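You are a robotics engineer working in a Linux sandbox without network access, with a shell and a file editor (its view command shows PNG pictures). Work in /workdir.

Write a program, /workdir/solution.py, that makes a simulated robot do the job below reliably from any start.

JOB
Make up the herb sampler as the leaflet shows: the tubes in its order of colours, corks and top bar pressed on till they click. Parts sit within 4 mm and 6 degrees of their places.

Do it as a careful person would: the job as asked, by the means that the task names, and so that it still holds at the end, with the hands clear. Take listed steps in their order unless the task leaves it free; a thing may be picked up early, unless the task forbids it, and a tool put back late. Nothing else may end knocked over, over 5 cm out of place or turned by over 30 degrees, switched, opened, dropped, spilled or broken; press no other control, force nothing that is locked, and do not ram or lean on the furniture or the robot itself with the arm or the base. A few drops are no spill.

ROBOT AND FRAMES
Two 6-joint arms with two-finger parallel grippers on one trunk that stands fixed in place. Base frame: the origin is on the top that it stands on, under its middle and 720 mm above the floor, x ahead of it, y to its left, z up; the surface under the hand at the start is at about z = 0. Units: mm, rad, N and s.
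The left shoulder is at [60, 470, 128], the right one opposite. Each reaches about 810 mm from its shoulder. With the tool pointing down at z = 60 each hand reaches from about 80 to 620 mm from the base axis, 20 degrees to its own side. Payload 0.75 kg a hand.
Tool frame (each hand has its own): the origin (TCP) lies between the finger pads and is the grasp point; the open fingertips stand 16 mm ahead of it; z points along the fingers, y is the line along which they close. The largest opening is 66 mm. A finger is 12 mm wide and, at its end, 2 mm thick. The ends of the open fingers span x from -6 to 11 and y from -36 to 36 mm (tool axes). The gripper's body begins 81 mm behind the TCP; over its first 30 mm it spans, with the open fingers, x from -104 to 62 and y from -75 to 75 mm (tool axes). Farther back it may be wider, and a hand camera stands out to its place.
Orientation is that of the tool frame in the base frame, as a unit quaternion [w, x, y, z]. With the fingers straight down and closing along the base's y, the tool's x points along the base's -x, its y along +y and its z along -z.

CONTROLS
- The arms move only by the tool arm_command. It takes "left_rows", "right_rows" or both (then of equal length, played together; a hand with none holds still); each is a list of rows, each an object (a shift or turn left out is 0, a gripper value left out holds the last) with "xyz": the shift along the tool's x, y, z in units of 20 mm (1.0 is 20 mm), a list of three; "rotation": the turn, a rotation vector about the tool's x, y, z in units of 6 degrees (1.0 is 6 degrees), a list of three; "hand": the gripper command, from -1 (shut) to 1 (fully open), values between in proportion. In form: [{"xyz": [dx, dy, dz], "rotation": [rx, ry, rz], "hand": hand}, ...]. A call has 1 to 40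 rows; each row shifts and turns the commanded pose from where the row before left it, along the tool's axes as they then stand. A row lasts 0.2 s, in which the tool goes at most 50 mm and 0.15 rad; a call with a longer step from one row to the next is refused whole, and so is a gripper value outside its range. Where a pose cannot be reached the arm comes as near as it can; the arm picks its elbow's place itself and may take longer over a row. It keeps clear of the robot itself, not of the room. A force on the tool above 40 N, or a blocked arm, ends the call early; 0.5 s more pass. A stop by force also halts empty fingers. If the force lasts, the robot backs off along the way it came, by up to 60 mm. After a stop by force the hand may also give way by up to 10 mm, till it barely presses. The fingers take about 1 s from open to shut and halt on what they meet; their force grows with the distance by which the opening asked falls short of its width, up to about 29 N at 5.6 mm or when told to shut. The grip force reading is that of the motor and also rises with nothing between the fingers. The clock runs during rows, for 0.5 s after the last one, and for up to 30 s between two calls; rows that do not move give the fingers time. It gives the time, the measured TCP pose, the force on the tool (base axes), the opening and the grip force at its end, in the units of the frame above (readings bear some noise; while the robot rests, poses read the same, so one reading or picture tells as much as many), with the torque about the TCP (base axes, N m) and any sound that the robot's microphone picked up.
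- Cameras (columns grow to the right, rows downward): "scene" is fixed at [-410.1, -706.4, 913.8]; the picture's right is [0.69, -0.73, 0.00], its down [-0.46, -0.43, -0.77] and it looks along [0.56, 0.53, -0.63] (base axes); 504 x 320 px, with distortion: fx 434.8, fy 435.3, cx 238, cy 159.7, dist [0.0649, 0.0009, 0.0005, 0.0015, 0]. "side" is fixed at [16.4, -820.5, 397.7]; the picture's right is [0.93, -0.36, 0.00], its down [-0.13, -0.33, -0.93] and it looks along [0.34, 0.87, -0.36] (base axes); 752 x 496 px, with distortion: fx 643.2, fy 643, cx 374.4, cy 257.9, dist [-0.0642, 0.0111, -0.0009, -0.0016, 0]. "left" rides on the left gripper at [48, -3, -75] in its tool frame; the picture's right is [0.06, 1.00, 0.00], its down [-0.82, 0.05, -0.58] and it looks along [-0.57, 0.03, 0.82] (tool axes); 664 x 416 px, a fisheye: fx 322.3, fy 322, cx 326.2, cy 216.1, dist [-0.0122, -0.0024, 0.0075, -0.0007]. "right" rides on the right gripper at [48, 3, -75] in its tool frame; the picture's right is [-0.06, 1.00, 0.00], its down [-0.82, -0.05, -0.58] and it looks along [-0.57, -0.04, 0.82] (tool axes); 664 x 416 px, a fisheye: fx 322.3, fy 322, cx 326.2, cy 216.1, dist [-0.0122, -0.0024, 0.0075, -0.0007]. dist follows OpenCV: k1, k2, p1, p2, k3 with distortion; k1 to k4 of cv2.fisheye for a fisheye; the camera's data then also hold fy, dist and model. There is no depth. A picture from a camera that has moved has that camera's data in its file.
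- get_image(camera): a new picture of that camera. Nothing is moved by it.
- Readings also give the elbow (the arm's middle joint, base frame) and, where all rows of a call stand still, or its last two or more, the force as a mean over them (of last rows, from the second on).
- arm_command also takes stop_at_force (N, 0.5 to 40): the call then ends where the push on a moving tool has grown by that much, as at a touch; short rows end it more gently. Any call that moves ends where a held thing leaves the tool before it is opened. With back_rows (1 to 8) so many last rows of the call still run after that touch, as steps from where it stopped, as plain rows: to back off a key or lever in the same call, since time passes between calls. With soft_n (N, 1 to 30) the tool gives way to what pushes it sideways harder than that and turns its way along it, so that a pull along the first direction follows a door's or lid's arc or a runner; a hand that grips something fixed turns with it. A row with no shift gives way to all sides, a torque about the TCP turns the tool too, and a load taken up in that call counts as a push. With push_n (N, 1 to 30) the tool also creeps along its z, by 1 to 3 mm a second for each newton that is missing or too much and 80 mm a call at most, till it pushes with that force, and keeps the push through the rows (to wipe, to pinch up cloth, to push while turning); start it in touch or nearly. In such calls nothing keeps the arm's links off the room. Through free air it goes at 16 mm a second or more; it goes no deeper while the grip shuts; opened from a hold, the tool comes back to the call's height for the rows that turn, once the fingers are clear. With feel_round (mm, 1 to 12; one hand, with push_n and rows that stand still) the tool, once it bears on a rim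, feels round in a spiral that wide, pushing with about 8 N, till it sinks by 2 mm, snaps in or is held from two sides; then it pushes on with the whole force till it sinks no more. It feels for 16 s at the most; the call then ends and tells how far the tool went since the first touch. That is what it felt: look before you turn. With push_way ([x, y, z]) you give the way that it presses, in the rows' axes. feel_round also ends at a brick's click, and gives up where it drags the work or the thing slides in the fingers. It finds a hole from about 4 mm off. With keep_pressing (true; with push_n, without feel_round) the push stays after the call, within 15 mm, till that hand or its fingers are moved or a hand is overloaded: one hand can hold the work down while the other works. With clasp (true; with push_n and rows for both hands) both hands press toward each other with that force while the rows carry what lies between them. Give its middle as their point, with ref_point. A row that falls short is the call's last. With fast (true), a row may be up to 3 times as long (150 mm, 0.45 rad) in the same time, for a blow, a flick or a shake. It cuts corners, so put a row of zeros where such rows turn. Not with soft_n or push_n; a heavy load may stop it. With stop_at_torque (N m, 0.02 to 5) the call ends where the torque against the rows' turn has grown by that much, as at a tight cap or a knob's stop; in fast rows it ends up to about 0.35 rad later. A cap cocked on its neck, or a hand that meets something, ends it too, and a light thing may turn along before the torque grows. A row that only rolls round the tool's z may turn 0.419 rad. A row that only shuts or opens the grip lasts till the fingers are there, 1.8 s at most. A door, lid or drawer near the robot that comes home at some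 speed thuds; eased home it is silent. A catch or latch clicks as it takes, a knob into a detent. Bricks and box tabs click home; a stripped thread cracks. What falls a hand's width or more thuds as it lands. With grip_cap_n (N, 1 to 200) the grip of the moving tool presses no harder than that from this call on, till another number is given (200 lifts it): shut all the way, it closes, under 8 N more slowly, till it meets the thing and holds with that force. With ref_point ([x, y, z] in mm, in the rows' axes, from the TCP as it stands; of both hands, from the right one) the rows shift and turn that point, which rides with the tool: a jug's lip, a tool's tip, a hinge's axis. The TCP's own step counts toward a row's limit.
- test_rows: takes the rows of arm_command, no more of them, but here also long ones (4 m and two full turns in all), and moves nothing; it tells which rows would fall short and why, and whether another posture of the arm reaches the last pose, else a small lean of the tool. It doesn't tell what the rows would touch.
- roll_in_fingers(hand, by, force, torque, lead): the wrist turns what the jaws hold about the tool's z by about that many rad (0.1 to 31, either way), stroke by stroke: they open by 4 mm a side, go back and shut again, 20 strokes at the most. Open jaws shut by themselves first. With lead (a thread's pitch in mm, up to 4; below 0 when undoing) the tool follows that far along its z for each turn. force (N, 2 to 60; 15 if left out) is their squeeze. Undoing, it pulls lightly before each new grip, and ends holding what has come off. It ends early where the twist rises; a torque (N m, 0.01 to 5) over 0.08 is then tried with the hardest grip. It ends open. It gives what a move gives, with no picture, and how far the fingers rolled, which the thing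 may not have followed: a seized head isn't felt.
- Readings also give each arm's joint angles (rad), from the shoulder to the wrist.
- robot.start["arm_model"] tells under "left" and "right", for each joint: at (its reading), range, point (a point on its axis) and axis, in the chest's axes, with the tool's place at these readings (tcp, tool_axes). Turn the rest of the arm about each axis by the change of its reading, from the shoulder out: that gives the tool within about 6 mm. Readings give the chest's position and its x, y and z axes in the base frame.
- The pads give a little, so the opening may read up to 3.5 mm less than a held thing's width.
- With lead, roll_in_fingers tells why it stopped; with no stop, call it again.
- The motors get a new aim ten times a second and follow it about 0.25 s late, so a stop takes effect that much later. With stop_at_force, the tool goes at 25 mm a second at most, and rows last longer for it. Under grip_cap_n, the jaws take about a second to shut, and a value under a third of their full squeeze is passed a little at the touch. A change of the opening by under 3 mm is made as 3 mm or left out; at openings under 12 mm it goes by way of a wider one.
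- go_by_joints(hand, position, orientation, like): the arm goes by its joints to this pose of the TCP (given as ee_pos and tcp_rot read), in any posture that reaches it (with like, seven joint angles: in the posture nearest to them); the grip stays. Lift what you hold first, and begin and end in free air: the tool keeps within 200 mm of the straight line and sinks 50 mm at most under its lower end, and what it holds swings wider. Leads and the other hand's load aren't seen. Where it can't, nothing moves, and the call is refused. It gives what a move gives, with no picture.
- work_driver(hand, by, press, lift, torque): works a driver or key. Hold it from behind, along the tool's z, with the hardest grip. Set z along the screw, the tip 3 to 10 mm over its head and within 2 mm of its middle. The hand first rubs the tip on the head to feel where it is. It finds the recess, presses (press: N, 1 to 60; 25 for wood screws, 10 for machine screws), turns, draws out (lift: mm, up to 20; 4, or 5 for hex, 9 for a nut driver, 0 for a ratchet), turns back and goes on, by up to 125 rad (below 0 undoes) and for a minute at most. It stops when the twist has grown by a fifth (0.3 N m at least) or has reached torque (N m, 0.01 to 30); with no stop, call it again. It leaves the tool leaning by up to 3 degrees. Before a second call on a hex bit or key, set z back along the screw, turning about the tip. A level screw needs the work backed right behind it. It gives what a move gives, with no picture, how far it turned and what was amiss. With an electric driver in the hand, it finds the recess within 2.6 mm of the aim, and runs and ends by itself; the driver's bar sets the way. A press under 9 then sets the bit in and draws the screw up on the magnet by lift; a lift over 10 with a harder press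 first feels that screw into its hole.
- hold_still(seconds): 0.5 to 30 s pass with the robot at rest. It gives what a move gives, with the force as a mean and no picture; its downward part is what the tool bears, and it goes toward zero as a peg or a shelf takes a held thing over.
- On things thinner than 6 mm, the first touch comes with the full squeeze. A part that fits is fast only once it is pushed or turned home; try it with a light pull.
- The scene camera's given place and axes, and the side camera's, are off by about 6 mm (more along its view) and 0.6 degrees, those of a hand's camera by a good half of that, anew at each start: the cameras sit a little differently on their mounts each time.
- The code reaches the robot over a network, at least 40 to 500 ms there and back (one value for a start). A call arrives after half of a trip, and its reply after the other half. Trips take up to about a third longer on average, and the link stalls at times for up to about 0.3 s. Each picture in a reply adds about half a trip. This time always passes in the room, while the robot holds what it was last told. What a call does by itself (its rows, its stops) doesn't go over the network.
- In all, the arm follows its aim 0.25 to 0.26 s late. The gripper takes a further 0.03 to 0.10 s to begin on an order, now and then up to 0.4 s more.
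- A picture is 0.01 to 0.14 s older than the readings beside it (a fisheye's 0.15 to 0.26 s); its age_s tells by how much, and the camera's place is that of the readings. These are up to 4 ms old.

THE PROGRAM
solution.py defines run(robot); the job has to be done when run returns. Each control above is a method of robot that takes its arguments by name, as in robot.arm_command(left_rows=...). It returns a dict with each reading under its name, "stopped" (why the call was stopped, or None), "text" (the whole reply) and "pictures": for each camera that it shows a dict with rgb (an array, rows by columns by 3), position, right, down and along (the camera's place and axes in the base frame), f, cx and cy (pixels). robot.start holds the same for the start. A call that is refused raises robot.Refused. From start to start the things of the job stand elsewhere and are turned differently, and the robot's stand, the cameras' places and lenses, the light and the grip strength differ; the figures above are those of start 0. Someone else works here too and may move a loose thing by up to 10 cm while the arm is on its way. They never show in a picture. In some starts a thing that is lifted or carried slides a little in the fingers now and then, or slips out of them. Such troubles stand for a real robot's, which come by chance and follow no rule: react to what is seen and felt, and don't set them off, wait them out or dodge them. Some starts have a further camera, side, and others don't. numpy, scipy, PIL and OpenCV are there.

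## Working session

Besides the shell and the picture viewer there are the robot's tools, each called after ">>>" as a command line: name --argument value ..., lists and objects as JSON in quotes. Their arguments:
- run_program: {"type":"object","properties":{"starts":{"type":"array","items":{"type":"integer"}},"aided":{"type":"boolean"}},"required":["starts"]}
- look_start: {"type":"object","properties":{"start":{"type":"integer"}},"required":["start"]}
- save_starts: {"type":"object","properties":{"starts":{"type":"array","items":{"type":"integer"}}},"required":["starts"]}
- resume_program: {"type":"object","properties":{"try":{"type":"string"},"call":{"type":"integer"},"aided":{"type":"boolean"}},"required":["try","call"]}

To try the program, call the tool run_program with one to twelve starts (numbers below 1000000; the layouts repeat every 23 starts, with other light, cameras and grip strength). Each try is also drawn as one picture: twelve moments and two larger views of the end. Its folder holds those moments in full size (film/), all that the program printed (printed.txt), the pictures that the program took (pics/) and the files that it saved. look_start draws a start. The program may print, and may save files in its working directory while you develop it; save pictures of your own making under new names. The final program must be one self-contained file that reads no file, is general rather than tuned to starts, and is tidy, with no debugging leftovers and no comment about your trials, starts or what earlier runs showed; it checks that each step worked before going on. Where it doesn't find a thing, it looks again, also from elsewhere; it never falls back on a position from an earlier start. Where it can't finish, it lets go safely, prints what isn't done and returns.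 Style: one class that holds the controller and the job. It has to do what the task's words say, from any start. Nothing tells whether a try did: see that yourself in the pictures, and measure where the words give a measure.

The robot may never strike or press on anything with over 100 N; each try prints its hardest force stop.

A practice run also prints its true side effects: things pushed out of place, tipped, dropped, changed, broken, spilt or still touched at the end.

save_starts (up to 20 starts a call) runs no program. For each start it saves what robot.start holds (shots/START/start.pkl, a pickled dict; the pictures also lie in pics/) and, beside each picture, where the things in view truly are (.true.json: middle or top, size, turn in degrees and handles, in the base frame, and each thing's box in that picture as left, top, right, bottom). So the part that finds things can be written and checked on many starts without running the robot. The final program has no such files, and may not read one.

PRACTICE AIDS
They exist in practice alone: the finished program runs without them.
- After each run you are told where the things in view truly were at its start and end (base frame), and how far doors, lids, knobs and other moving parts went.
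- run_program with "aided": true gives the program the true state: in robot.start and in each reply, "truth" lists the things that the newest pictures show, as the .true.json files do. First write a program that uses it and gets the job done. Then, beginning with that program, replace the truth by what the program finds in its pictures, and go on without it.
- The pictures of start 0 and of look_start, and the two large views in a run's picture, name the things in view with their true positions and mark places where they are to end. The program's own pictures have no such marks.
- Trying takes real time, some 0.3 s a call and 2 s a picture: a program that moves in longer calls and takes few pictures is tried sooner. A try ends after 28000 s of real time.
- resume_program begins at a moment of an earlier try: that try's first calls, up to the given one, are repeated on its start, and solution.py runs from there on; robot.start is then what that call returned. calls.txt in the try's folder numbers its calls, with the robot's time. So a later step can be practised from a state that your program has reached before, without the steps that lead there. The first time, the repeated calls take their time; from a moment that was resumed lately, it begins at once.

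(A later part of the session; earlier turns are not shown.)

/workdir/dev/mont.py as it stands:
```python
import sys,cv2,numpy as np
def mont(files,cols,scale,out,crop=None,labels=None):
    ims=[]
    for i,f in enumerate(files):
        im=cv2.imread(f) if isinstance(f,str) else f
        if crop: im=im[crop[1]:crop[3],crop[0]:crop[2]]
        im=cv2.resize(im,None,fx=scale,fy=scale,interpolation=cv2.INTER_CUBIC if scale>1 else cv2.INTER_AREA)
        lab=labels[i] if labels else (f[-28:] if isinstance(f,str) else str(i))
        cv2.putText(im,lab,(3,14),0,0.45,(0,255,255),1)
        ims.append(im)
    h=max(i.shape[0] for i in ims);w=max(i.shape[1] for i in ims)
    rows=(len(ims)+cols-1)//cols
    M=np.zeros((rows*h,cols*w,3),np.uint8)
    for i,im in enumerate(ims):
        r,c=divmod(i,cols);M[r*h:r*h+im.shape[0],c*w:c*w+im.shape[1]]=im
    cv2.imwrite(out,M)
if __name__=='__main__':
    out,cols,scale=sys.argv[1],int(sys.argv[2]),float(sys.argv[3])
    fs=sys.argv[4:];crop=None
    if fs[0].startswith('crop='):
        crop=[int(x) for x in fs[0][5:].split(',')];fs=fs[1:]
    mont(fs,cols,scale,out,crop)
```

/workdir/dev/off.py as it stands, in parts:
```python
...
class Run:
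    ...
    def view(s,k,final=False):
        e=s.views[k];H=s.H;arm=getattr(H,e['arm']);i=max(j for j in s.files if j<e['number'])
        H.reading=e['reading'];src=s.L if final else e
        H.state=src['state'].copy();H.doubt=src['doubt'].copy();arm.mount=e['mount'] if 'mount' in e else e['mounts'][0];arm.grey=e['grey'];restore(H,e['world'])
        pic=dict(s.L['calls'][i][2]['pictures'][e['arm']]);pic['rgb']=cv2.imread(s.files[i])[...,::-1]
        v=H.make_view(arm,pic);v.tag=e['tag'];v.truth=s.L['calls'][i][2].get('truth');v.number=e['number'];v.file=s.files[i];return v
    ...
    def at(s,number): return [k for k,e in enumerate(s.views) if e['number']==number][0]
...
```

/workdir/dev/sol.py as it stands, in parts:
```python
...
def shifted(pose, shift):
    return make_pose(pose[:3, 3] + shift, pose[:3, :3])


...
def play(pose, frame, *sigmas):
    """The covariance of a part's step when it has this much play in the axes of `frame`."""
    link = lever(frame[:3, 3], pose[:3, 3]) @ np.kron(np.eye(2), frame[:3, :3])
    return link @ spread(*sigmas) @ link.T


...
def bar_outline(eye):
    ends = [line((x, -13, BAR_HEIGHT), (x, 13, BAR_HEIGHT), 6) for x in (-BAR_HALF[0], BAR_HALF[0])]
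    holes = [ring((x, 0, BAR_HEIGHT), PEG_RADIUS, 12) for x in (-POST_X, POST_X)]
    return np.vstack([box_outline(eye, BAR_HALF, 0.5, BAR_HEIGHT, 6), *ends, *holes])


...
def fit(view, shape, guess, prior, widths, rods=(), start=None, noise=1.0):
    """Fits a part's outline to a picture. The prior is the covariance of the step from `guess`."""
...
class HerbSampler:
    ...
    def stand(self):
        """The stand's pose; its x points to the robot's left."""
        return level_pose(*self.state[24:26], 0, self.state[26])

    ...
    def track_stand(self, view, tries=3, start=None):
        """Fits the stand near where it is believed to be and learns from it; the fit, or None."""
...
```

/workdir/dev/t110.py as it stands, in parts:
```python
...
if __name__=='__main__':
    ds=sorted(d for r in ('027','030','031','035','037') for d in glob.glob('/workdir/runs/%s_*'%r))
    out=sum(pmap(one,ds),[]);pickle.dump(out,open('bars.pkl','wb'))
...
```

```bash
cd /workdir/dev; rm -f /tmp/a.png; python3 show.py 3 0.8 045_start194:491,535,543; sed -i "s/('027','030','031','035','037')/('027','030','031','035','037','045')/" t110.py; cat > t117.py <<'E'
from off import *
def ends(eye):
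    o=bar_outline(eye);return o[(abs(o[:,0])>130)&((abs(o[:,1])<14.9))]
R=Run('045_start194');v=R.view(R.at(535));H=R.H;H.track_stand(v);seat=H.stand()@H.places[-1].seat
prior=play(seat,seat,6,1.5,3,.025,.025,.01)
for x in range(-90,91,9):
    f=fit(v,bar_outline,shifted(seat,x*seat[:3,0]),prior,(6,4,3,2));e=fit(v,ends,f.pose,prior*1e-4,(2,))
    print(x,round((f.pose-seat)[:3,3]@seat[:3,0],1),f.hits,round(f.share,2),e.hits,round(e.share,2),end=' | ')
E
python3 t117.py
```

```text
-90 -90.0 19 0.43 0 0.0 | -81 -81.0 22 0.51 0 0.0 | -72 -70.5 26 0.6 1 0.06 | -63 -63.0 23 0.66 0 0.0 | -54 -54.0 25 0.89 0 0.0 | -45 -45.0 23 0.85 0 0.0 | -36 -36.0 25 0.89 0 0.0 | -27 -27.0 23 0.85 0 0.0 | -18 -18.0 26 0.93 0 0.0 | -9 -9.0 23 0.85 0 0.0 | 0 -0.0 26 0.93 0 0.0 | 9 9.0 25 0.89 0 0.0 | 18 18.0 26 0.93 0 0.0 | 27 27.0 32 0.89 0 0.0 | 36 36.0 33 0.89 0 0.0 | 45 45.0 34 0.89 0 0.0 | 54 54.0 31 0.89 0 0.0 | 63 63.0 33 0.89 0 0.0 | 72 72.0 33 0.89 0 0.0 | 81 81.0 33 0.89 0 0.0 | 90 90.0 25 0.89 0 0.0 | 
```

View /tmp/a.png

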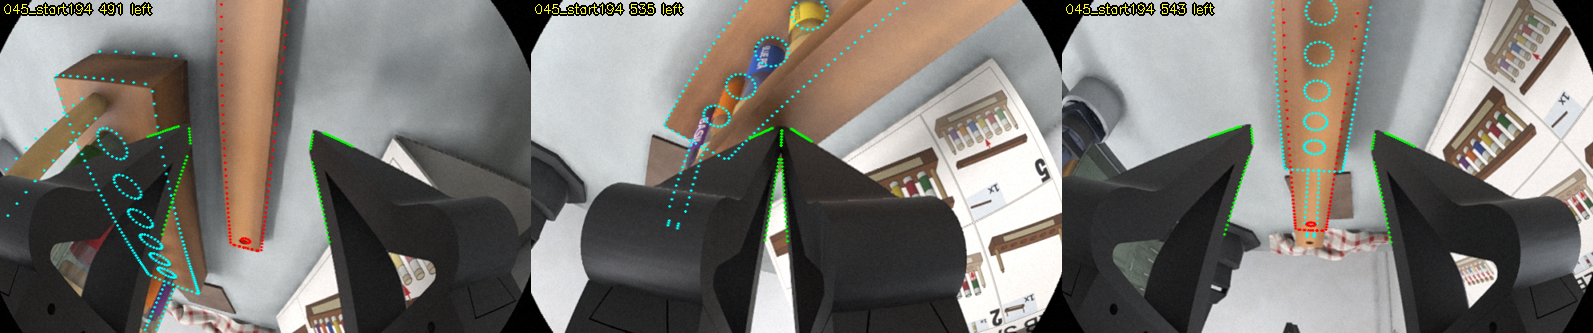

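```bash
cd /workdir/dev; wc -l src/*.py
```

```text
   15 src/a_head.py
   80 src/b_const.py
  501 src/c_geom.py
  200 src/d_ctrl.py
  179 src/e_see.py
  275 src/f_find.py
  192 src/g_plan.py
  446 src/h_job.py
    4 src/z_end.py
 1892 total
```

```bash
cd /workdir/dev; cat src/h_job.py
```

```text
    # ------------------------------------------------------------ looking round

    def park(self, arm):
        if arm.side * self.pose(arm)[1, 3] < 300 or self.pose(arm)[2, 3] < 190:
            self.travel(arm, lookout(arm, PARKING))

    def views(self, arm, poses):
        """A picture from each of these poses that the hand can get to."""
        for pose in poses:
            self.park(self.other(arm))
            try:
                self.travel(arm, pose, None if arm.load else FULL_OPENING)
            except NoWay:
                continue
            yield self.look(arm)

    def gazes(self, arm, point=None):
        """Poses that look at the stand, or at one point of it, from many sides."""
        return [gaze(arm, apply(self.stand(), (arm.side * x, 0, STAND_TOP) if point is None else point), *how)
                for x, *how in GAZES]

    def survey_stand(self):
        """Looks from here and there until the stand is found."""
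        for arm in sorted(self.arms, key=lambda arm: bool(arm.load)):
            places = [lookout(arm, place) for place in STAND_VIEWS]
            for view in self.views(arm, places + (self.gazes(arm) if self.places else [])):
                if self.find_stand(view):
                    self.stand_lost, self.stand_sure = False, True
                    return
        raise Trouble("the stand is not to be seen")

    def calibrate(self, arm):
        """Looks at the stand from several sides until one set of the arm's errors explains the pictures."""
        prior, views = (self.state.copy(), self.doubt.copy()), []
        for view in self.views(arm, self.gazes(arm)):
            views.append(view)
            for first in range(len(views)) if len(views) > 3 else ():
                if self.calibrate_mount(views) and self.find_stand(views[first]):
                    fits = [self.track_stand(each, 10) for each in views[first + 1:] + views[:first]]
                    if sum(bool(found) and found.share > 0.75 for found in fits) >= 3:
                        self.plate += sum(self.plate_side(each) for each in views)
                        return
                self.state, self.doubt = (part.copy() for part in prior)
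        self.stand_lost = True
        raise Trouble(f"the {arm.name} camera does not make out the stand")

    def survey(self, kind, enough):
        """Looks for parts of a kind, first where one was lost, until there are enough."""
        arms, places = self.arms[::-1] if kind is CORK else self.arms, np.roll(TABLE_VIEWS, -self.setbacks, axis=0)
        lookouts = [(arm, lookout(arm, place)) for arm, place in product(arms, places)]
        if self.lost is not None:
            sighted = CAMERA + 320 * CLEAR_SIGHT
            lookouts.sort(key=lambda pair: np.linalg.norm(apply(pair[1], sighted)[:2] - self.lost[:2]))
        for arm, pose in lookouts:
            for view in self.views(arm, [] if enough() else [pose]):
                self.note(view, kind)
        self.lost = None

    def survey_plate(self):
        """Learns which side of the stand is its front."""
        for arm in self.arms:
            for view in self.views(arm, (pose for pose in self.gazes(arm) if abs(self.plate) < 3)):
                self.plate += self.plate_side(view) if self.track_stand(view) else 0
        if not self.plate:
            raise Trouble("the stand's label plate is not to be seen")

    def survey_leaflet(self):
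        """Finds the tubes afresh, reads their order, and lists the places to fill in the order of the steps."""
        self.forget(*self.loose(TUBE))
        self.survey(TUBE, lambda: len(self.loose(TUBE)) >= 6)
        tubes = sorted(self.loose(TUBE), key=lambda tube: -tube.share)[:6]
        if len(tubes) < 6:
            raise Trouble(f"only {len(tubes)} tubes are to be seen")
        self.note_block(tubes)
        for view in chain(*(self.views(arm, [lookout(arm, place) for place in LEAFLET_VIEWS]) for arm in self.arms)):
            self.note(view, BAR)
            order = self.read_leaflet(view, tubes)
            if order:
                break
        else:
            raise Trouble("the leaflet cannot be read")
        holes = HOLES if self.plate < 0 else HOLES[::-1]
        row = [make_place(TUBE, f"tube {k + 1}", holes[k], HOLE_FLOOR, order[k].colour) for k in range(6)]
        for step in (row[:3], row[3:]):
            self.places += sorted(step, key=lambda place: place.seat[0, 3])
        for x in HOLES[[2, 1, 0, 3, 4, 5]]:
            self.places.append(make_place(CORK, f"cork {list(holes).index(x) + 1}", x, CORK_SEAT))
        self.places.append(make_place(BAR, "top bar", 0, POST_TOP))

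    def all_found(self, kind):
        return len(self.loose(kind)) >= sum(place.kind is kind and not place.filled for place in self.places)

    def observe(self, arm):
        """Measures the stand and the held part in one picture."""
        view, before = self.look(arm), self.stand()
        if not (self.track_stand(view) or self.stand_sure):
            self.stand_lost = True
            raise Trouble("the stand is not where it was")
        if np.linalg.norm(gap(self.stand(), before) * [1, 1, 1, 150, 150, 150]) > 12:
            raise Trouble("the stand has moved")
        if arm.load:
            self.check_load(view, arm)
        return view

    def inspect(self, place):
        """Looks at a place from up to four sides; the pose of its part there, or None if it is empty."""
        point, misses = middle_of(place.kind, place.seat), 0
        arms = sorted(self.arms, key=lambda arm: np.linalg.norm(self.pose(arm)[:3, 3] - apply(self.stand(), point)))
        for view in chain([self.look(arms[0])], *(self.views(arm, self.gazes(arm, point)) for arm in arms)):
            tracked, pose = self.track_stand(view), self.measure(view, place)
            misses += bool(tracked)
            if pose is not None or misses == 4:
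                return pose
        self.stand_lost = True
        raise Trouble(f"the place of {place.name} is not to be seen")

    # ------------------------------------------------------------ handling

    def over_stand(self, point):
        return (abs(apply(inverse(self.stand()), point)[:2]) < STAND_HALF).all()

    def confirm(self, view, part, just_seen=False):
        """Measures a part from close by, and calls for a new plan if it has moved or has gone from the table."""
        kind, before = part.kind, part.pose
        if not (self.locate(view, part) or just_seen) and before[2, 3] < CORK_SEAT - 10:
            self.forget(part)
            self.note(view, kind)
            self.lost = before[:3, 3]
            raise Trouble(f"the {kind.name} is not where it was")
        if (np.linalg.norm(middle_of(kind, part.pose) - middle_of(kind, before)) > 10
                or np.linalg.norm((part.pose - before)[:3, 0 if kind is BAR else 2]) > 0.2):
            raise Trouble(f"the {kind.name} has moved")

    def take(self, part, plan):
        """Has a close look at a part, and picks it up."""
        arm, kind, (facing, lean, *rest) = plan.arm, part.kind, plan.way
        middle, along, self.recent = middle_of(kind, part.pose), self.long_way(part), part
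        ahead = heading(middle - arm.points[1])
        # A hand that leans far sees badly, so it first looks from above.
        above = [gaze(arm, middle, arm.side * np.degrees(way), 10, distance) for distance, way
                 in product((160, 220), (facing, ahead + wrapped(facing - ahead) / 2, ahead)) if lean > 0.5]
        view = next(self.views(arm, above), None)
        if view:
            self.confirm(view, part)
        self.park(self.other(arm))
        self.travel(arm, backed(self.grip(part, *plan.way)[0], 50), kind.width + TAKE)
        self.confirm(self.look(arm), part, view is not None)
        facing += 0 if along is None else wrapped(self.long_way(part) - along)
        tool, held = self.grip(part, facing, lean, *rest)
        self.move(arm, backed(tool, 30), tool, speed=14)
        self.settle(arm, PAD, tool, 1.5)
        part.held = shifted(held, apply(inverse(self.pose(arm)), tool[:3, 3]) * (1, 0, 1))
        # Fingers that have landed on something would overturn it if they shut.
        if self.miss(arm, PAD, tool)[2] > -8:
            self.set_opening(arm, 0)
        part.width = self.opening(arm)
        if not -5.5 < part.width - kind.width < 3.5:
            self.lost = middle
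            self.forget(part)
            self.set_opening(arm, kind.width + TAKE)
            self.move(arm, backed(tool, 50), speed=14, free=False)
            raise Trouble(f"the fingers missed the {kind.name}")
        self.forget(part)
        arm.load = part
        self.move(arm, shifted(tool, LIFT * UP), speed=10, free=False)
        if kind is BAR:
            self.check_load(self.look(arm), arm)

    def carry(self, arm, targets, rise, steepest):
        """Brings the held part to `rise` over the best of the target poses; which that is, or None."""
        tools, opening = [target @ inverse(arm.load.held) for target in targets], arm.load.kind.width + LET_GO
        self.park(self.other(arm))
        left = list(range(len(tools)))
        for _ in range(6):
            choice = self.choose(arm, [tools[k] for k in left], opening, self.solids(), rise, steepest, leeway=1)
            if choice is None:
                break
            index = left.pop(choice[1])
            try:
                self.travel(arm, shifted(tools[index], rise * UP))
                return index
            except NoWay:
                continue
        return None

    def release(self, arm):
        self.move(arm, self.pose(arm), free=False)
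        self.set_opening(arm, self.opening(arm) + LET_GO)
        arm.load = None

    def withdraw(self, arm):
        self.move(arm, backed(self.pose(arm), 50), speed=12, free=False)

    def set_down(self, arm, poses):
        """Sets the held part on the table, in one of these poses. A cork may be a little tilted from it."""
        part = arm.load
        for tilt in (0, 0.1, -0.1) if part.kind is CORK else (0,):
            ends = [pose @ make_pose(rotation=turn((0, tilt, 0))) for pose in poses]
            index = self.carry(arm, ends, LIFT, STEEPEST)
            if index is not None:
                break
        else:
            raise NoWay(f"the {part.kind.name} cannot be set down")
        self.check_load(self.look(arm), arm)
        self.move(arm, shifted(ends[index], 7 * UP) @ inverse(part.held), speed=12)
        self.lower(arm, 24)
        self.release(arm)
        part.pose = poses[index]
        self.parts.append(part)
        self.withdraw(arm)

    def put_aside(self, arm):
        """Gets rid of the held part: a cork goes to a free spot, the others go back where they were."""
        part, self.setbacks = arm.load, self.setbacks + 1
        poses = spins(part.pose, part.kind.turns)
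        if part.kind is CORK:
            rests = [(0, 0), *product([CORK.lies], np.radians(np.arange(0, 360, 45)))]
            poses = [pose for spot, rest in product(self.free_spots()[:6], rests)
                     for pose in spins(resting(CORK, spot, 0, *rest))]
        self.set_down(arm, poses)

    def empty_hands(self):
        for arm in self.arms:
            if arm.load:
                self.put_aside(arm)

    def candidates(self, place):
        """The loose parts that would do for a place, the handiest first."""
        kind = place.kind
        parts = [part for part in self.loose(kind) if kind is not TUBE or self.belongs(part.colour) is place]
        return sorted(parts, key=lambda part: (part is not self.recent, tilt_of(part.pose) > 0.5, -part.pose[1, 3]))

    def fetch(self, place, targets):
        """Takes up a part for a place, or gets one a step nearer to that."""
        kind = place.kind
        self.survey(kind, lambda: self.candidates(place) and (self.lost is None or self.all_found(kind)))
        for self.margin, part in product((BODY_MARGIN, BODY_MARGIN / 2, 0), self.candidates(place)):
            plan, stopover = self.plan(part, targets, kind.rise, kind.steepest, self.solids(part)), None
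            if plan is None:
                plan, stopover = self.plan_shift(part) if kind is BAR else self.plan_stopover(part, targets)
            if plan is None:
                continue
            # Once it is held, the top bar hides the stand from the hand that places it.
            for view in self.views(plan.arm, plan.stops[1:] if kind is BAR and not stopover else ()):
                self.track_stand(view)
            self.take(part, plan)
            if stopover:
                self.set_down(plan.arm, stopover)
            return
        self.forget(*self.candidates(place))
        raise Trouble(f"no {kind.name} is to be had")

    def bring(self, place):
        """Brings a part over its place; returns the arm, and the part's pose to be in the stand's frame."""
        kind, seats = place.kind, spins(place.seat, place.kind.turns)
        for _ in range(8):
            targets = [self.stand() @ seat for seat in seats]
            arm = self.left if self.left.load else self.right
            if not arm.load:
                self.fetch(place, targets)
                continue
            index = self.carry(arm, targets, kind.rise, kind.steepest)
            if index is not None:
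                return arm, seats[index]
            self.put_aside(arm)
        raise Trouble(f"no {kind.name} can be brought to its place")

    def over(self, arm, seat, height):
        """The tool pose that holds the load so high over its seat in the stand."""
        return self.stand() @ shifted(seat, height * UP) @ inverse(arm.load.held)

    def height_over(self, arm, seat):
        return (self.pose(arm) @ arm.load.held)[2, 3] - seat[2, 3]

    def watch(self, arm):
        """The other hand measures the held top bar and the stand from the side."""
        watcher = self.other(arm)
        for x, y, z, facing, lean in BAR_VIEWS:
            axes = tool_axes(self.state[26] - np.pi / 2 + watcher.side * np.radians(facing), np.radians(lean))
            goal = make_pose(apply(self.stand(), (watcher.side * x, y, z)), axes)
            try:
                if np.linalg.norm(gap(goal, self.pose(watcher))) > 8:
                    self.travel(watcher, goal, FULL_OPENING)
            except NoWay:
                continue
            if self.check_load(self.observe(watcher), arm):
                return

    def line_up(self, arm, seat, height):
        """Measures stand and load close together, and holds the load so high over its seat."""
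        bar, foot = arm.load.kind is BAR, arm.load.held[:3, 3]
        if bar:
            self.check_load(self.look(arm), arm)
        else:
            self.observe(arm)
        for _ in range(4):
            goal = self.over(arm, seat, height)
            self.move(arm, goal, speed=8)
            (self.watch if bar else self.observe)(arm)
            if np.linalg.norm(apply(self.over(arm, seat, height) - goal, foot)) < 3.5:
                return

    def enter(self, arm, mouth):
        """Lets the held part sink in at a mouth, with a twist wherever it sticks; True if it went in."""
        kind, foot, goal = arm.load.kind, arm.load.held[:3, 3], -5
        self.settle(arm, foot, self.over(arm, mouth, 4), 0.6)
        for _ in range(6):
            self.ease(arm, foot, self.over(arm, mouth, goal))
            if self.height_over(arm, mouth) > max(goal + 2, -8):
                self.wring(arm, foot, kind.wring)
            height = self.height_over(arm, mouth)
            if height < -8:
                return True
            goal = height - 2 if height > -2.5 else max(height - 6, -11.5)
        return kind is CORK and height < -4.5

    def insert(self, arm, seat):
        """Puts the held part into its place, as far as it goes without force."""
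        kind = arm.load.kind
        for offset in ((0, 0), (0, 0), (1.5, 0), (-1.5, 0), (0, 1.5), (0, -1.5)):
            self.line_up(arm, seat, kind.depth + 8)
            mouth = shifted(seat, (*offset, kind.depth))
            if self.enter(arm, mouth):
                if kind is TUBE:
                    self.move(arm, self.over(arm, seat, -5), speed=5, free=False)
                if self.height_over(arm, seat) < 8:
                    return
            self.move(arm, self.over(arm, mouth, 14), speed=8, free=False)
            self.setbacks += 1
        if kind is CORK:
            self.put_aside(arm)
        raise Trouble(f"the {kind.name} does not go in")

    def thumb(self, place, proud):
        """Presses with shut fingertips on a part that stands so proud of its seat, until it clicks."""
        spot = apply(place.seat, (2 * place.kind.half[2] + proud) * UP)
        top, options = apply(self.stand(), spot), []
        for arm in self.arms:
            ahead = heading(top - arm.points[1])
            tools = [make_pose(top + 14 * UP - axes @ TIP, axes) for axes in
                     (tool_axes(ahead + twisted, lean) for twisted, lean in product((0, -0.4, 0.4), LEANS[5:10]))]
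            choice = self.choose(arm, tools, 0, self.solids(), 10, 0.62)
            if choice:
                options.append((choice[0] + np.linalg.norm(self.pose(arm)[:3, 3] - top) / 80, arm, tools[choice[1]]))
        if not options:
            raise NoWay(f"no hand can press on {place.name}")
        _, arm, tool = min(options, key=lambda option: option[0])
        self.park(self.other(arm))
        self.travel(arm, tool, 0)
        self.observe(arm)
        tool, floor = shifted(tool, apply(self.stand(), spot) - top), top[2] - proud - 4
        self.settle(arm, TIP, shifted(tool, -6 * UP), 1.2)
        self.ease(arm, TIP, shifted(tool, -15 * UP))
        place.presses += 1
        self.press(arm, TIP, floor)
        if not self.clicked and apply(self.pose(arm), TIP)[2] < floor:
            place.filled, self.lost = False, top
        self.move(arm, backed(tool, 10), speed=8, free=False)

    # ------------------------------------------------------------ the job

    def free_bar(self):
        """Shifts the top bar if it lies where it could not be put on from once the stand is full."""
        self.empty_hands()
        self.survey(BAR, lambda: self.all_found(BAR))
        self.margin = BODY_MARGIN / 2
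        for bar in self.loose(BAR):
            plan, poses = (None, None) if self.plan_bar(bar, bar.pose) else self.plan_shift(bar)
            if plan:
                self.take(bar, plan)
                self.set_down(plan.arm, poses)

    def put(self, place):
        """Gets a part into a place and checks it. After a mishap this carries on from where things stand."""
        kind = place.kind
        if not (place.filled or place.presses) and self.lost is not None and self.over_stand(self.lost):
            place.filled = self.inspect(place) is not None
        if not place.filled:
            arm, seat = self.bring(place)
            self.insert(arm, seat)
            self.release(arm)
            place.filled, place.presses = True, 0
            self.withdraw(arm)
        pose, seat, self.lost = self.inspect(place), self.stand() @ place.seat, None
        if pose is None:
            place.filled, self.lost = False, seat[:3, 3]
            raise Trouble(f"{place.name} is not in its place")
        off = np.linalg.norm(apply(pose - seat, kind.balls[:, :3]), axis=1).max()
        askew = tilt_of(pose) > 0.25 or off > (3.5 if place.presses > 1 else 8.5)
        if askew and (kind is not CORK or place.presses):
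            place.filled, place.presses = False, 0
            self.recent = SimpleNamespace(kind=kind, pose=pose, colour=place.colour)
            self.parts.append(self.recent)
            raise Trouble(f"{place.name} sits askew")
        if kind is not TUBE and not self.clicked:
            self.thumb(place, max(0, (pose - seat)[2, 3] - 1))
            if not self.clicked:
                raise Trouble(f"{place.name} does not click")
        place.done = True

    def recover(self):
        """Takes the arms in hand, as after a stop, and looks for the stand if that is needed."""
        for arm in self.arms:
            self.anchor(arm)
        if self.stand_lost:
            self.survey_stand()

    def persist(self, step, *arguments):
        """Does a step, and tries again when it goes wrong."""
        self.clicked, self.stand_sure, self.setbacks, self.margin = False, False, 0, BODY_MARGIN
        for attempt in range(12):
            try:
                if attempt:
                    self.recover()
                return step(*arguments)
            except Trouble as trouble:
                last, self.setbacks = trouble, self.setbacks + 1
        raise last

    def clear_away(self):
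        """Sets down what the hands still hold and takes them out of the way."""
        self.empty_hands()
        for arm in self.arms:
            self.park(arm)

    def run(self):
        try:
            self.persist(self.recover)
            self.persist(self.calibrate, self.left)
            self.persist(self.calibrate, self.right)
            self.persist(self.survey_plate)
            self.persist(self.survey_leaflet)
            for kind in (BAR, CORK):
                self.persist(self.survey, kind, lambda: self.all_found(kind))
            self.board = [solid_of(CORK, cork.pose) for cork in self.loose(CORK) if tilt_of(cork.pose) < 0.5]
            for place in self.places:
                if place.kind is TUBE:
                    self.persist(self.free_bar)
                self.persist(self.put, place)
        except Trouble as trouble:
            missing = ", ".join(place.name for place in self.places if not place.done) or "the whole sampler"
            print(f"Stopped, because {trouble}. Not done: {missing}.")
        try:
            self.persist(self.clear_away)
        except Trouble as trouble:
            print(f"The hands are not clear, because {trouble}.")
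```

```bash
cd /workdir/dev; cat src/f_find.py
```

```text
    # ------------------------------------------------------------ finding the loose parts

    def search(self, view, shape, guess, prior, tries, rods=(), enough=0.85):
        """The best of several fits that start at random within the prior."""
        best = fit(view, shape, guess, prior, (5, 3, 2), rods)
        for step in self.random.multivariate_normal(np.zeros(6), prior, tries):
            if best.share > enough:
                break
            other = fit(view, shape, guess, prior, (9, 6, 4, 3, 2), rods, nudge(guess, 0.7 * step))
            best = other if other.hits > best.hits else best
        return self.match_ends(view, best, prior, rods) if shape is bar_outline else best

    def match_ends(self, view, found, prior, rods):
        """The top bar's sides fit anywhere along it, so this tries whether its ends fit better further on."""
        along = np.r_[found.pose[:3, 0], 0, 0, 0]
        fits = [fit(view, bar_outline, nudge(found.pose, x * along), prior + 36 * np.outer(along, along),
                    (6, 4, 3, 2), rods) for x in range(-117, 118, 9)]
        best = max([found] + [other for other in fits if other.hits > 30 and other.share > 0.7],
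                   key=lambda each: each.hits * each.share ** 2 * (1.2 if each is found else 1))
        return best if abs(gap(best.pose, found.pose) @ along) > 12 else found

    def off_the_stand(self, view):
        """1 where the picture shows neither the fingers nor the stand and what it holds."""
        free = view.clear.copy()
        for pose, half, rounding in self.stand_solids():
            corners = np.mgrid[-1:2:2, -1:2:2, -1:2:2].reshape(3, -1).T * (half + (rounding + 2, rounding + 2, 1))
            for piece in np.linspace(-0.8, 0.8, 5):
                points = corners * (0.2, 1, 1) + (piece * corners[-1, 0], 0, 0)
                pixels = np.clip(pixels_of(view, apply(pose, points)), -2000, 2000).astype(np.int32)
                cv2.fillConvexPoly(free, cv2.convexHull(pixels), 0)
        return free

    def stand_solids(self):
        stand = self.stand()
        solids = [(stand @ level_pose(0, 0, STAND_TOP / 2), np.r_[STAND_HALF, STAND_TOP / 2], 0.0)]
        solids += [(stand @ level_pose(x, 0, PEG_TOP / 2), PEG_TOP / 2 * UP, POST_RADIUS) for x in (-POST_X, POST_X)]
        return solids + [solid_of(*part) for part in self.fitted()]

    def sleeve_colour(self, view, feet, axis=UP, across=(-8, 0, 8), heights=(49, 64, 79)):
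        """The colours on the near side of the sleeves of tubes with their feet at these points."""
        side = unit(np.cross(axis, view.pose[:3, 3] - feet))
        near = np.cross(side, axis)
        spots = [feet + z * axis + y * side + np.sqrt(max(0, SLEEVE_RADIUS ** 2 - y * y)) * near
                 for z in heights for y in across]
        return np.array([sample(view.colour * view.free[..., None], pixels_of(view, spot)) for spot in spots])

    def tube_colour(self, view, pose):
        colours = self.sleeve_colour(view, pose[None, :3, 3], pose[:3, 2])[:, 0]
        return np.median(colours[colours.any(1)], axis=0) if colours.any() else np.zeros(2)

    def find_tubes(self, view):
        """The upright tubes that this picture shows outside the stand."""
        view.free = self.off_the_stand(view)
        feet = top_view(view, TRAY_FLOOR, *TABLE, 3)[0]
        inside = self.sleeve_colour(view, feet)
        hue = unit(inside.mean(0))
        around = self.sleeve_colour(view, feet, across=(-18, 18), heights=(64,))
        herb = sample(view.colour, pixels_of(view, feet + HERB_TOP * UP))
        score = np.sort((inside * hue).sum(-1), 0)[2:7].mean(0)
        score = np.minimum(score, 0.6 * score + (herb * hue).sum(-1)) - np.maximum((around * hue).sum(-1), 0).mean(0)
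        score *= np.linalg.norm(feet - view.pose[:3, 3], axis=2) < 480
        tubes = []
        for index in peaks(cv2.GaussianBlur(score, (0, 0), 0.8), 7, 0.1, 16):
            found = self.search(view, tube_outline, make_pose(feet[index]),
                                spread(5, 5, 4, 0.01, 0.01, 0.001), 8, self.rods())
            colour = self.tube_colour(view, found.pose)
            if found.share > 0.74 and found.hits > 30 and np.linalg.norm(colour) > 0.18:
                tubes.append(SimpleNamespace(kind=TUBE, colour=colour, **vars(found)))
        met = [self.belongs(tube.colour) for tube in tubes + self.loose(TUBE)]
        for place in self.places:
            if place.kind is TUBE and not place.filled and all(place is not other for other in met):
                tubes += self.find_stray(view, place.colour)
        return tubes

    def showing(self, view, colour, width=16):
        """How strongly each pixel shows a colour, give or take so many degrees of hue."""
        off = np.degrees(wrapped(np.radians(view.hue) - heading(colour)))
        return (np.clip(view.saturation, 0, 0.6) * np.exp(-(off / width) ** 4)).astype(np.float32)

    def find_stray(self, view, colour):
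        """The tube of this colour, if the picture shows it, however it has come to rest."""
        sleeve, herb = (cv2.GaussianBlur(np.minimum(4 * self.showing(view, colour, width), 1) * view.clear, (0, 0), 1)
                        for width in (16, 50))

        def agreement(poses):
            feet, axes = np.transpose([pose[:3, [3, 2]] for pose in poses], (2, 0, 1))
            side, score = unit(np.cross(axes, view.pose[:3, 3] - feet)), 0
            for weight, shows, heights, across in ((0.6, sleeve, (49, 64, 79), (-8, 0, 8)),
                                                   (0.4, herb, (10, 22, 34, 90), (-6, 6)),
                                                   (-0.5, sleeve, (28, 49, 79), (-18, 18)),
                                                   (-0.3, herb, (-16, 114), (-5, 5))):
                spots = np.array([feet + z * axes + y * side for z, y in product(heights, across)])
                score += weight * sample(shows, pixels_of(view, spots)).mean(0)
            score -= 0.08 * np.array([leaning(pose) for pose in poses])
            return score * (np.linalg.norm(feet - view.pose[:3, 3], axis=1) < 500)

        rests, poses, fits = [resting(TUBE, UP, *rest) for rest in TUBE_RESTS], [], []
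        for index, z in product(peaks(cv2.GaussianBlur(sleeve, (0, 0), 7), 31, 0.4, 12), (20, 35, 50, 65, 80)):
            points = np.array([apply(rest, z * UP) for rest in rests])
            poses += map(shifted, rests, on_level(view, index[::-1], points[:, 2]) - points)
        for index in np.argsort(-agreement(poses))[:24] if poses else ():
            guess = poses[index]
            sink, tip, least = (7, 0.12, 0.72) if leaning(guess) else (3, 0.02, 0.5)
            prior = play(guess, make_pose(middle_of(TUBE, guess)), 7, 7, sink, tip, tip, 0.1)
            found = self.search(view, tube_outline, guess, prior, 8, self.rods())
            found.score = agreement([found.pose])[0]
            # Seen end on, any tube looks as if it leant toward the camera.
            end_on = leaning(guess) and unit(view.pose[:3, 3] - middle_of(TUBE, guess)) @ found.pose[:3, 2] > 0.93
            fits += [found] if found.score > least and found.share > 0.78 and found.hits > 45 and not end_on else []
        best = sorted(fits, key=lambda found: -found.score - found.share)[:1]
        return [SimpleNamespace(kind=TUBE, colour=colour, **vars(found)) for found in best]

    def cork_colour(self, view):
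        """+1 where the picture shows the colour of cork, -1 where it does not, 0 where hidden."""
        pale = (abs(view.hue - 40) < 12) & (view.saturation > 0.2) & (view.saturation < 0.6) & (view.light > 0.5)
        glaring = view.glare & (abs(view.hue - 50) < 20) & (view.saturation > 0.06)
        return (2 * (pale | glaring).astype(np.float32) - 1) * self.off_the_stand(view)

    def fit_cork(self, view, spot, doubt):
        """Tries every way in which a cork can rest near `spot`, and returns the best fit."""
        def best_of(tilts, tip, widths):
            fits = []
            for tilt in tilts:
                lying = 0 < tilt < 3
                for toward in np.radians(np.arange(0, 360, 20) if lying else np.zeros(5)):
                    guess = resting(CORK, spot, TRAY_FLOOR / 2, tilt, toward)
                    middle = make_pose(middle_of(CORK, guess))
                    prior = play(guess, middle, doubt, doubt, 4, tip, tip, 0.3 * lying + 0.001)
                    start = shifted(guess, self.random.normal(size=3) * (0 if lying else 2))
                    fits.append(fit(view, cork_outline, guess, prior, widths, self.rods(), start))
            return max(fits, key=merit)

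        level = best_of(CORK_TILTS, 0.03, (7, 5, 3, 2))
        propped = best_of(CORK_PROPPED, 0.1, (12, 8, 5, 3, 2)) if 0.45 < level.share < 0.82 else level
        return propped if propped.share > max(0.8, level.share + 0.1) and propped.hits > 1.1 * level.hits else level

    def find_corks(self, view):
        """The corks that this picture shows outside the stand."""
        points, pixels = top_view(view, 15, *TABLE, 2)
        radius = np.hypot(*np.mgrid[-12:13, -12:13]) * 2
        disc, rim = radius < 9.5, abs(radius - 22) < 2
        score = cv2.filter2D(sample(self.cork_colour(view), pixels), -1, disc / disc.sum() - rim / rim.sum())
        corks = []
        score *= np.linalg.norm(points - view.pose[:3, 3], axis=2) < 420
        score *= distance_to(points + 25 * UP, [*self.fixtures.values()]) > 10
        for index in peaks(cv2.GaussianBlur(score, (0, 0), 1.5), 11, 1.1, 10):
            found = self.fit_cork(view, points[index], 3)
            if found.share > 0.76 and found.hits > 30:
                corks.append(SimpleNamespace(kind=CORK, **vars(found)))
        return corks

    def find_bars(self, view):
        """The top bar, if this picture shows it on the table."""
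        points, pixels = top_view(view, BAR_HEIGHT, *TABLE, 3)
        (length, width), rim = BAR_HALF, 18
        patches = [(0, 0, length + 24, width + rim, -0.8), (0, 0, length + 3, width + 7, 0),
                   (0, 0, length, width - 3, 1)]
        score, index, yaw = best_placing(sample(self.teak(view) * self.off_the_stand(view), pixels), patches,
                                         np.radians(np.arange(0, 180, 2)), 3)
        found = self.search(view, bar_outline, level_pose(*points[index][:2], 0, yaw),
                            spread(8, 8, 1, 0.004, 0.004, 0.04), 15, self.rods())
        sure = score > 0.7 and found.share > 0.75 and found.hits > 50
        return [SimpleNamespace(kind=BAR, **vars(found))] if sure else []

    def plate_side(self, view):
        """+1 or -1 for the side, along the stand's y, that bears the label plate; 0 if that is unclear."""
        side = np.sign(apply(inverse(self.stand()), view.pose[:3, 3])[1])
        face = apply(self.stand(), [(x, side * STAND_HALF[1], z) for x in range(-90, 91, 6) for z in (17, 21, 25)])
        pixels, outward = pixels_of(view, face), side * self.stand()[:3, 1]
        seen = (sample(view.clear, pixels) > 0.9) & (unit(view.pose[:3, 3] - face) @ outward > 0.25)
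        teak = np.mean(sample(self.teak(view), pixels[seen])) if seen.sum() > 40 else 0
        return -side * np.sign(teak) * (abs(teak) > 0.4)

    def read_leaflet(self, view, tubes):
        """The tubes in the order of the leaflet's finished picture, from its left; None if unseen."""
        maps, spots, free = [], [], self.off_the_stand(view)
        for tube in tubes:
            shows = cv2.GaussianBlur(self.showing(view, tube.colour) * free, (0, 0), 2.0)
            maps.append(cv2.dilate(shows, np.ones((3, 3))))
            spots += [index[::-1] for index in peaks(cv2.GaussianBlur(shows, (0, 0), 2.5), 11, 0.12, 25)]
        best, order = 0.24, None
        for ends in product(*(on_level(view, np.reshape(spots, (-1, 2)), z) for z in LEAFLET_ROW[:, 2])):
            if 70 < np.linalg.norm(ends[0] - ends[1]) < 105 and unit(ends[0] - ends[1])[1] > 0.7:
                row = pixels_of(view, np.linspace(*ends, 6))
                table = np.transpose([sample(shows, row) for shows in maps])
                match = linear_sum_assignment(np.log(table + 0.01), maximize=True)
                score = (table[match].min() + table[match].mean()) / 2
                if table[match].min() > 0.12 and score > best:
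                    best, order, found = score, [tubes[k] for k in match[1]], np.array(ends)
        if order:
            axes = turn((heading(found[0] - found[1]) - heading(LEAFLET_ROW[0] - LEAFLET_ROW[1])) * UP)
            sheet = make_pose((found - LEAFLET_ROW @ axes.T).mean(0), axes @ turn((0, -LEAFLET_SLOPE, 0)))
            half = np.array([LEAFLET_LENGTH / 2, LEAFLET_WIDTH / 2, 30])
            self.fixtures["leaflet"] = sheet @ make_pose(half * (1, 0, -1)), half, 0.0
        return order

    def note_block(self, tubes):
        """The tubes stand in a block, along its length."""
        feet = np.array([tube.pose[:2, 3] for tube in tubes])
        yaw = heading(np.linalg.svd(feet - feet.mean(0))[2][0])
        self.fixtures["block"] = level_pose(*feet.mean(0), BLOCK_HALF[2], yaw), BLOCK_HALF, 0.0

    def note(self, view, kind):
        """Adds the parts of this kind that the picture shows to those known."""
        finder = self.find_tubes if kind is TUBE else self.find_corks if kind is CORK else self.find_bars
        for part in sorted(finder(view), key=lambda part: part.share):
            self.forget(*(known for known in self.loose(kind) if same_part(known, part)))
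            self.parts.append(part)
            across = apply(part.pose, kind.balls[:, :3])[:, 1]
            self.span = min(self.span[0], across.min() - 40), max(self.span[1], across.max() + 40)

    def loose(self, kind):
        return [part for part in self.parts if part.kind is kind]

    def forget(self, *parts):
        self.parts = [known for known in self.parts if all(known is not part for part in parts)]

    def locate(self, view, part):
        """Measures a part anew from close by; False if it is not there."""
        kind, middle = part.kind, middle_of(part.kind, part.pose)
        slide = 2.5 if lean_of(view.tool) > 0.5 else 5
        if self.long_way(part) is None:
            tip, yaw = 0.012, 0.001
        elif kind is BAR:
            tip, yaw = 0.012, 0.04
        else:
            tip, yaw = slide ** 2 / 600, slide / 35
        tip *= 2.5 if kind is TUBE and leaning(part.pose) else 1
        prior = play(part.pose, make_pose(middle), slide, slide, 0.8 * slide, tip, tip, yaw)
        found = self.search(view, kind.outline, part.pose, prior, 30, self.rods())
        if kind is CORK and found.share < 0.85 and slide > 3:
            found = max(found, self.fit_cork(view, middle, slide), key=merit)
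        if found.share < 0.7 or found.hits < 25:
            return False
        part.pose = found.pose
        return True

    def measure(self, view, place):
        """The pose of the part that the picture shows in a place of the stand, or None."""
        kind, seat, view.free = place.kind, self.stand() @ place.seat, view.clear
        for slide, tip, tries in ((1.5, 0.025, 15), (4, 0.25 if kind is CORK else 0.08, 40)):
            found = self.search(view, kind.outline, seat, spread(slide, slide, slide + 1.5, tip, tip, 0.01), tries)
            near = kind is BAR or np.linalg.norm(middle_of(kind, found.pose) - middle_of(kind, seat)) < 15
            if near and found.share > (0.81 if kind is CORK else 0.73) and found.hits > 28:
                if kind is not TUBE or self.belongs(self.tube_colour(view, found.pose)) is place:
                    return found.pose
        return None

    def belongs(self, colour):
        """The place for a tube of this colour; None for a colour that is too faint."""
        places = [place for place in self.places if place.kind is TUBE and np.linalg.norm(colour) > 0.18]
        return min(places, key=lambda place: hue_gap(colour, place.colour), default=None)

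    def check_load(self, view, arm):
        """Measures how a part sits in the arm's fingers; False if it is not seen there.

        The other hand's camera is hardly trusted with the part's heading. A tilted cork has much the
        outline of a straight one, so that is only considered after a setback.
        """
        part, tool, best = arm.load, self.pose(arm), None
        guess, pads = tool @ part.held, tool @ make_pose(PAD)
        yaw = 0.015 if view.arm is arm else 0.002
        changes, gain = [(1.5, 0.03, 6, 0.0), (6, 0.035, 24, 0.58)], 1.1 if part.kind is TUBE else 1.25
        changes += [(6, 0.15, 24, 0.75)] if part.kind is not CORK or self.setbacks else []
        changes += [(10, 0.35, 400, 0.75)] if part.kind is TUBE else []
        for slide, swing, tries, least in changes:
            prior = play(guess, pads, slide, 0.6, 1.3 * slide, 0.015, swing, yaw)
            found = self.search(view, part.kind.outline, guess, prior, tries, enough=0.75)
            best = found if best is None or found.hits > gain * best.hits and found.share > least else best
            if best.share > 0.78:
                break
        if best.share > 0.55:
            part.held = inverse(tool) @ best.pose
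        return best.share > 0.55
```

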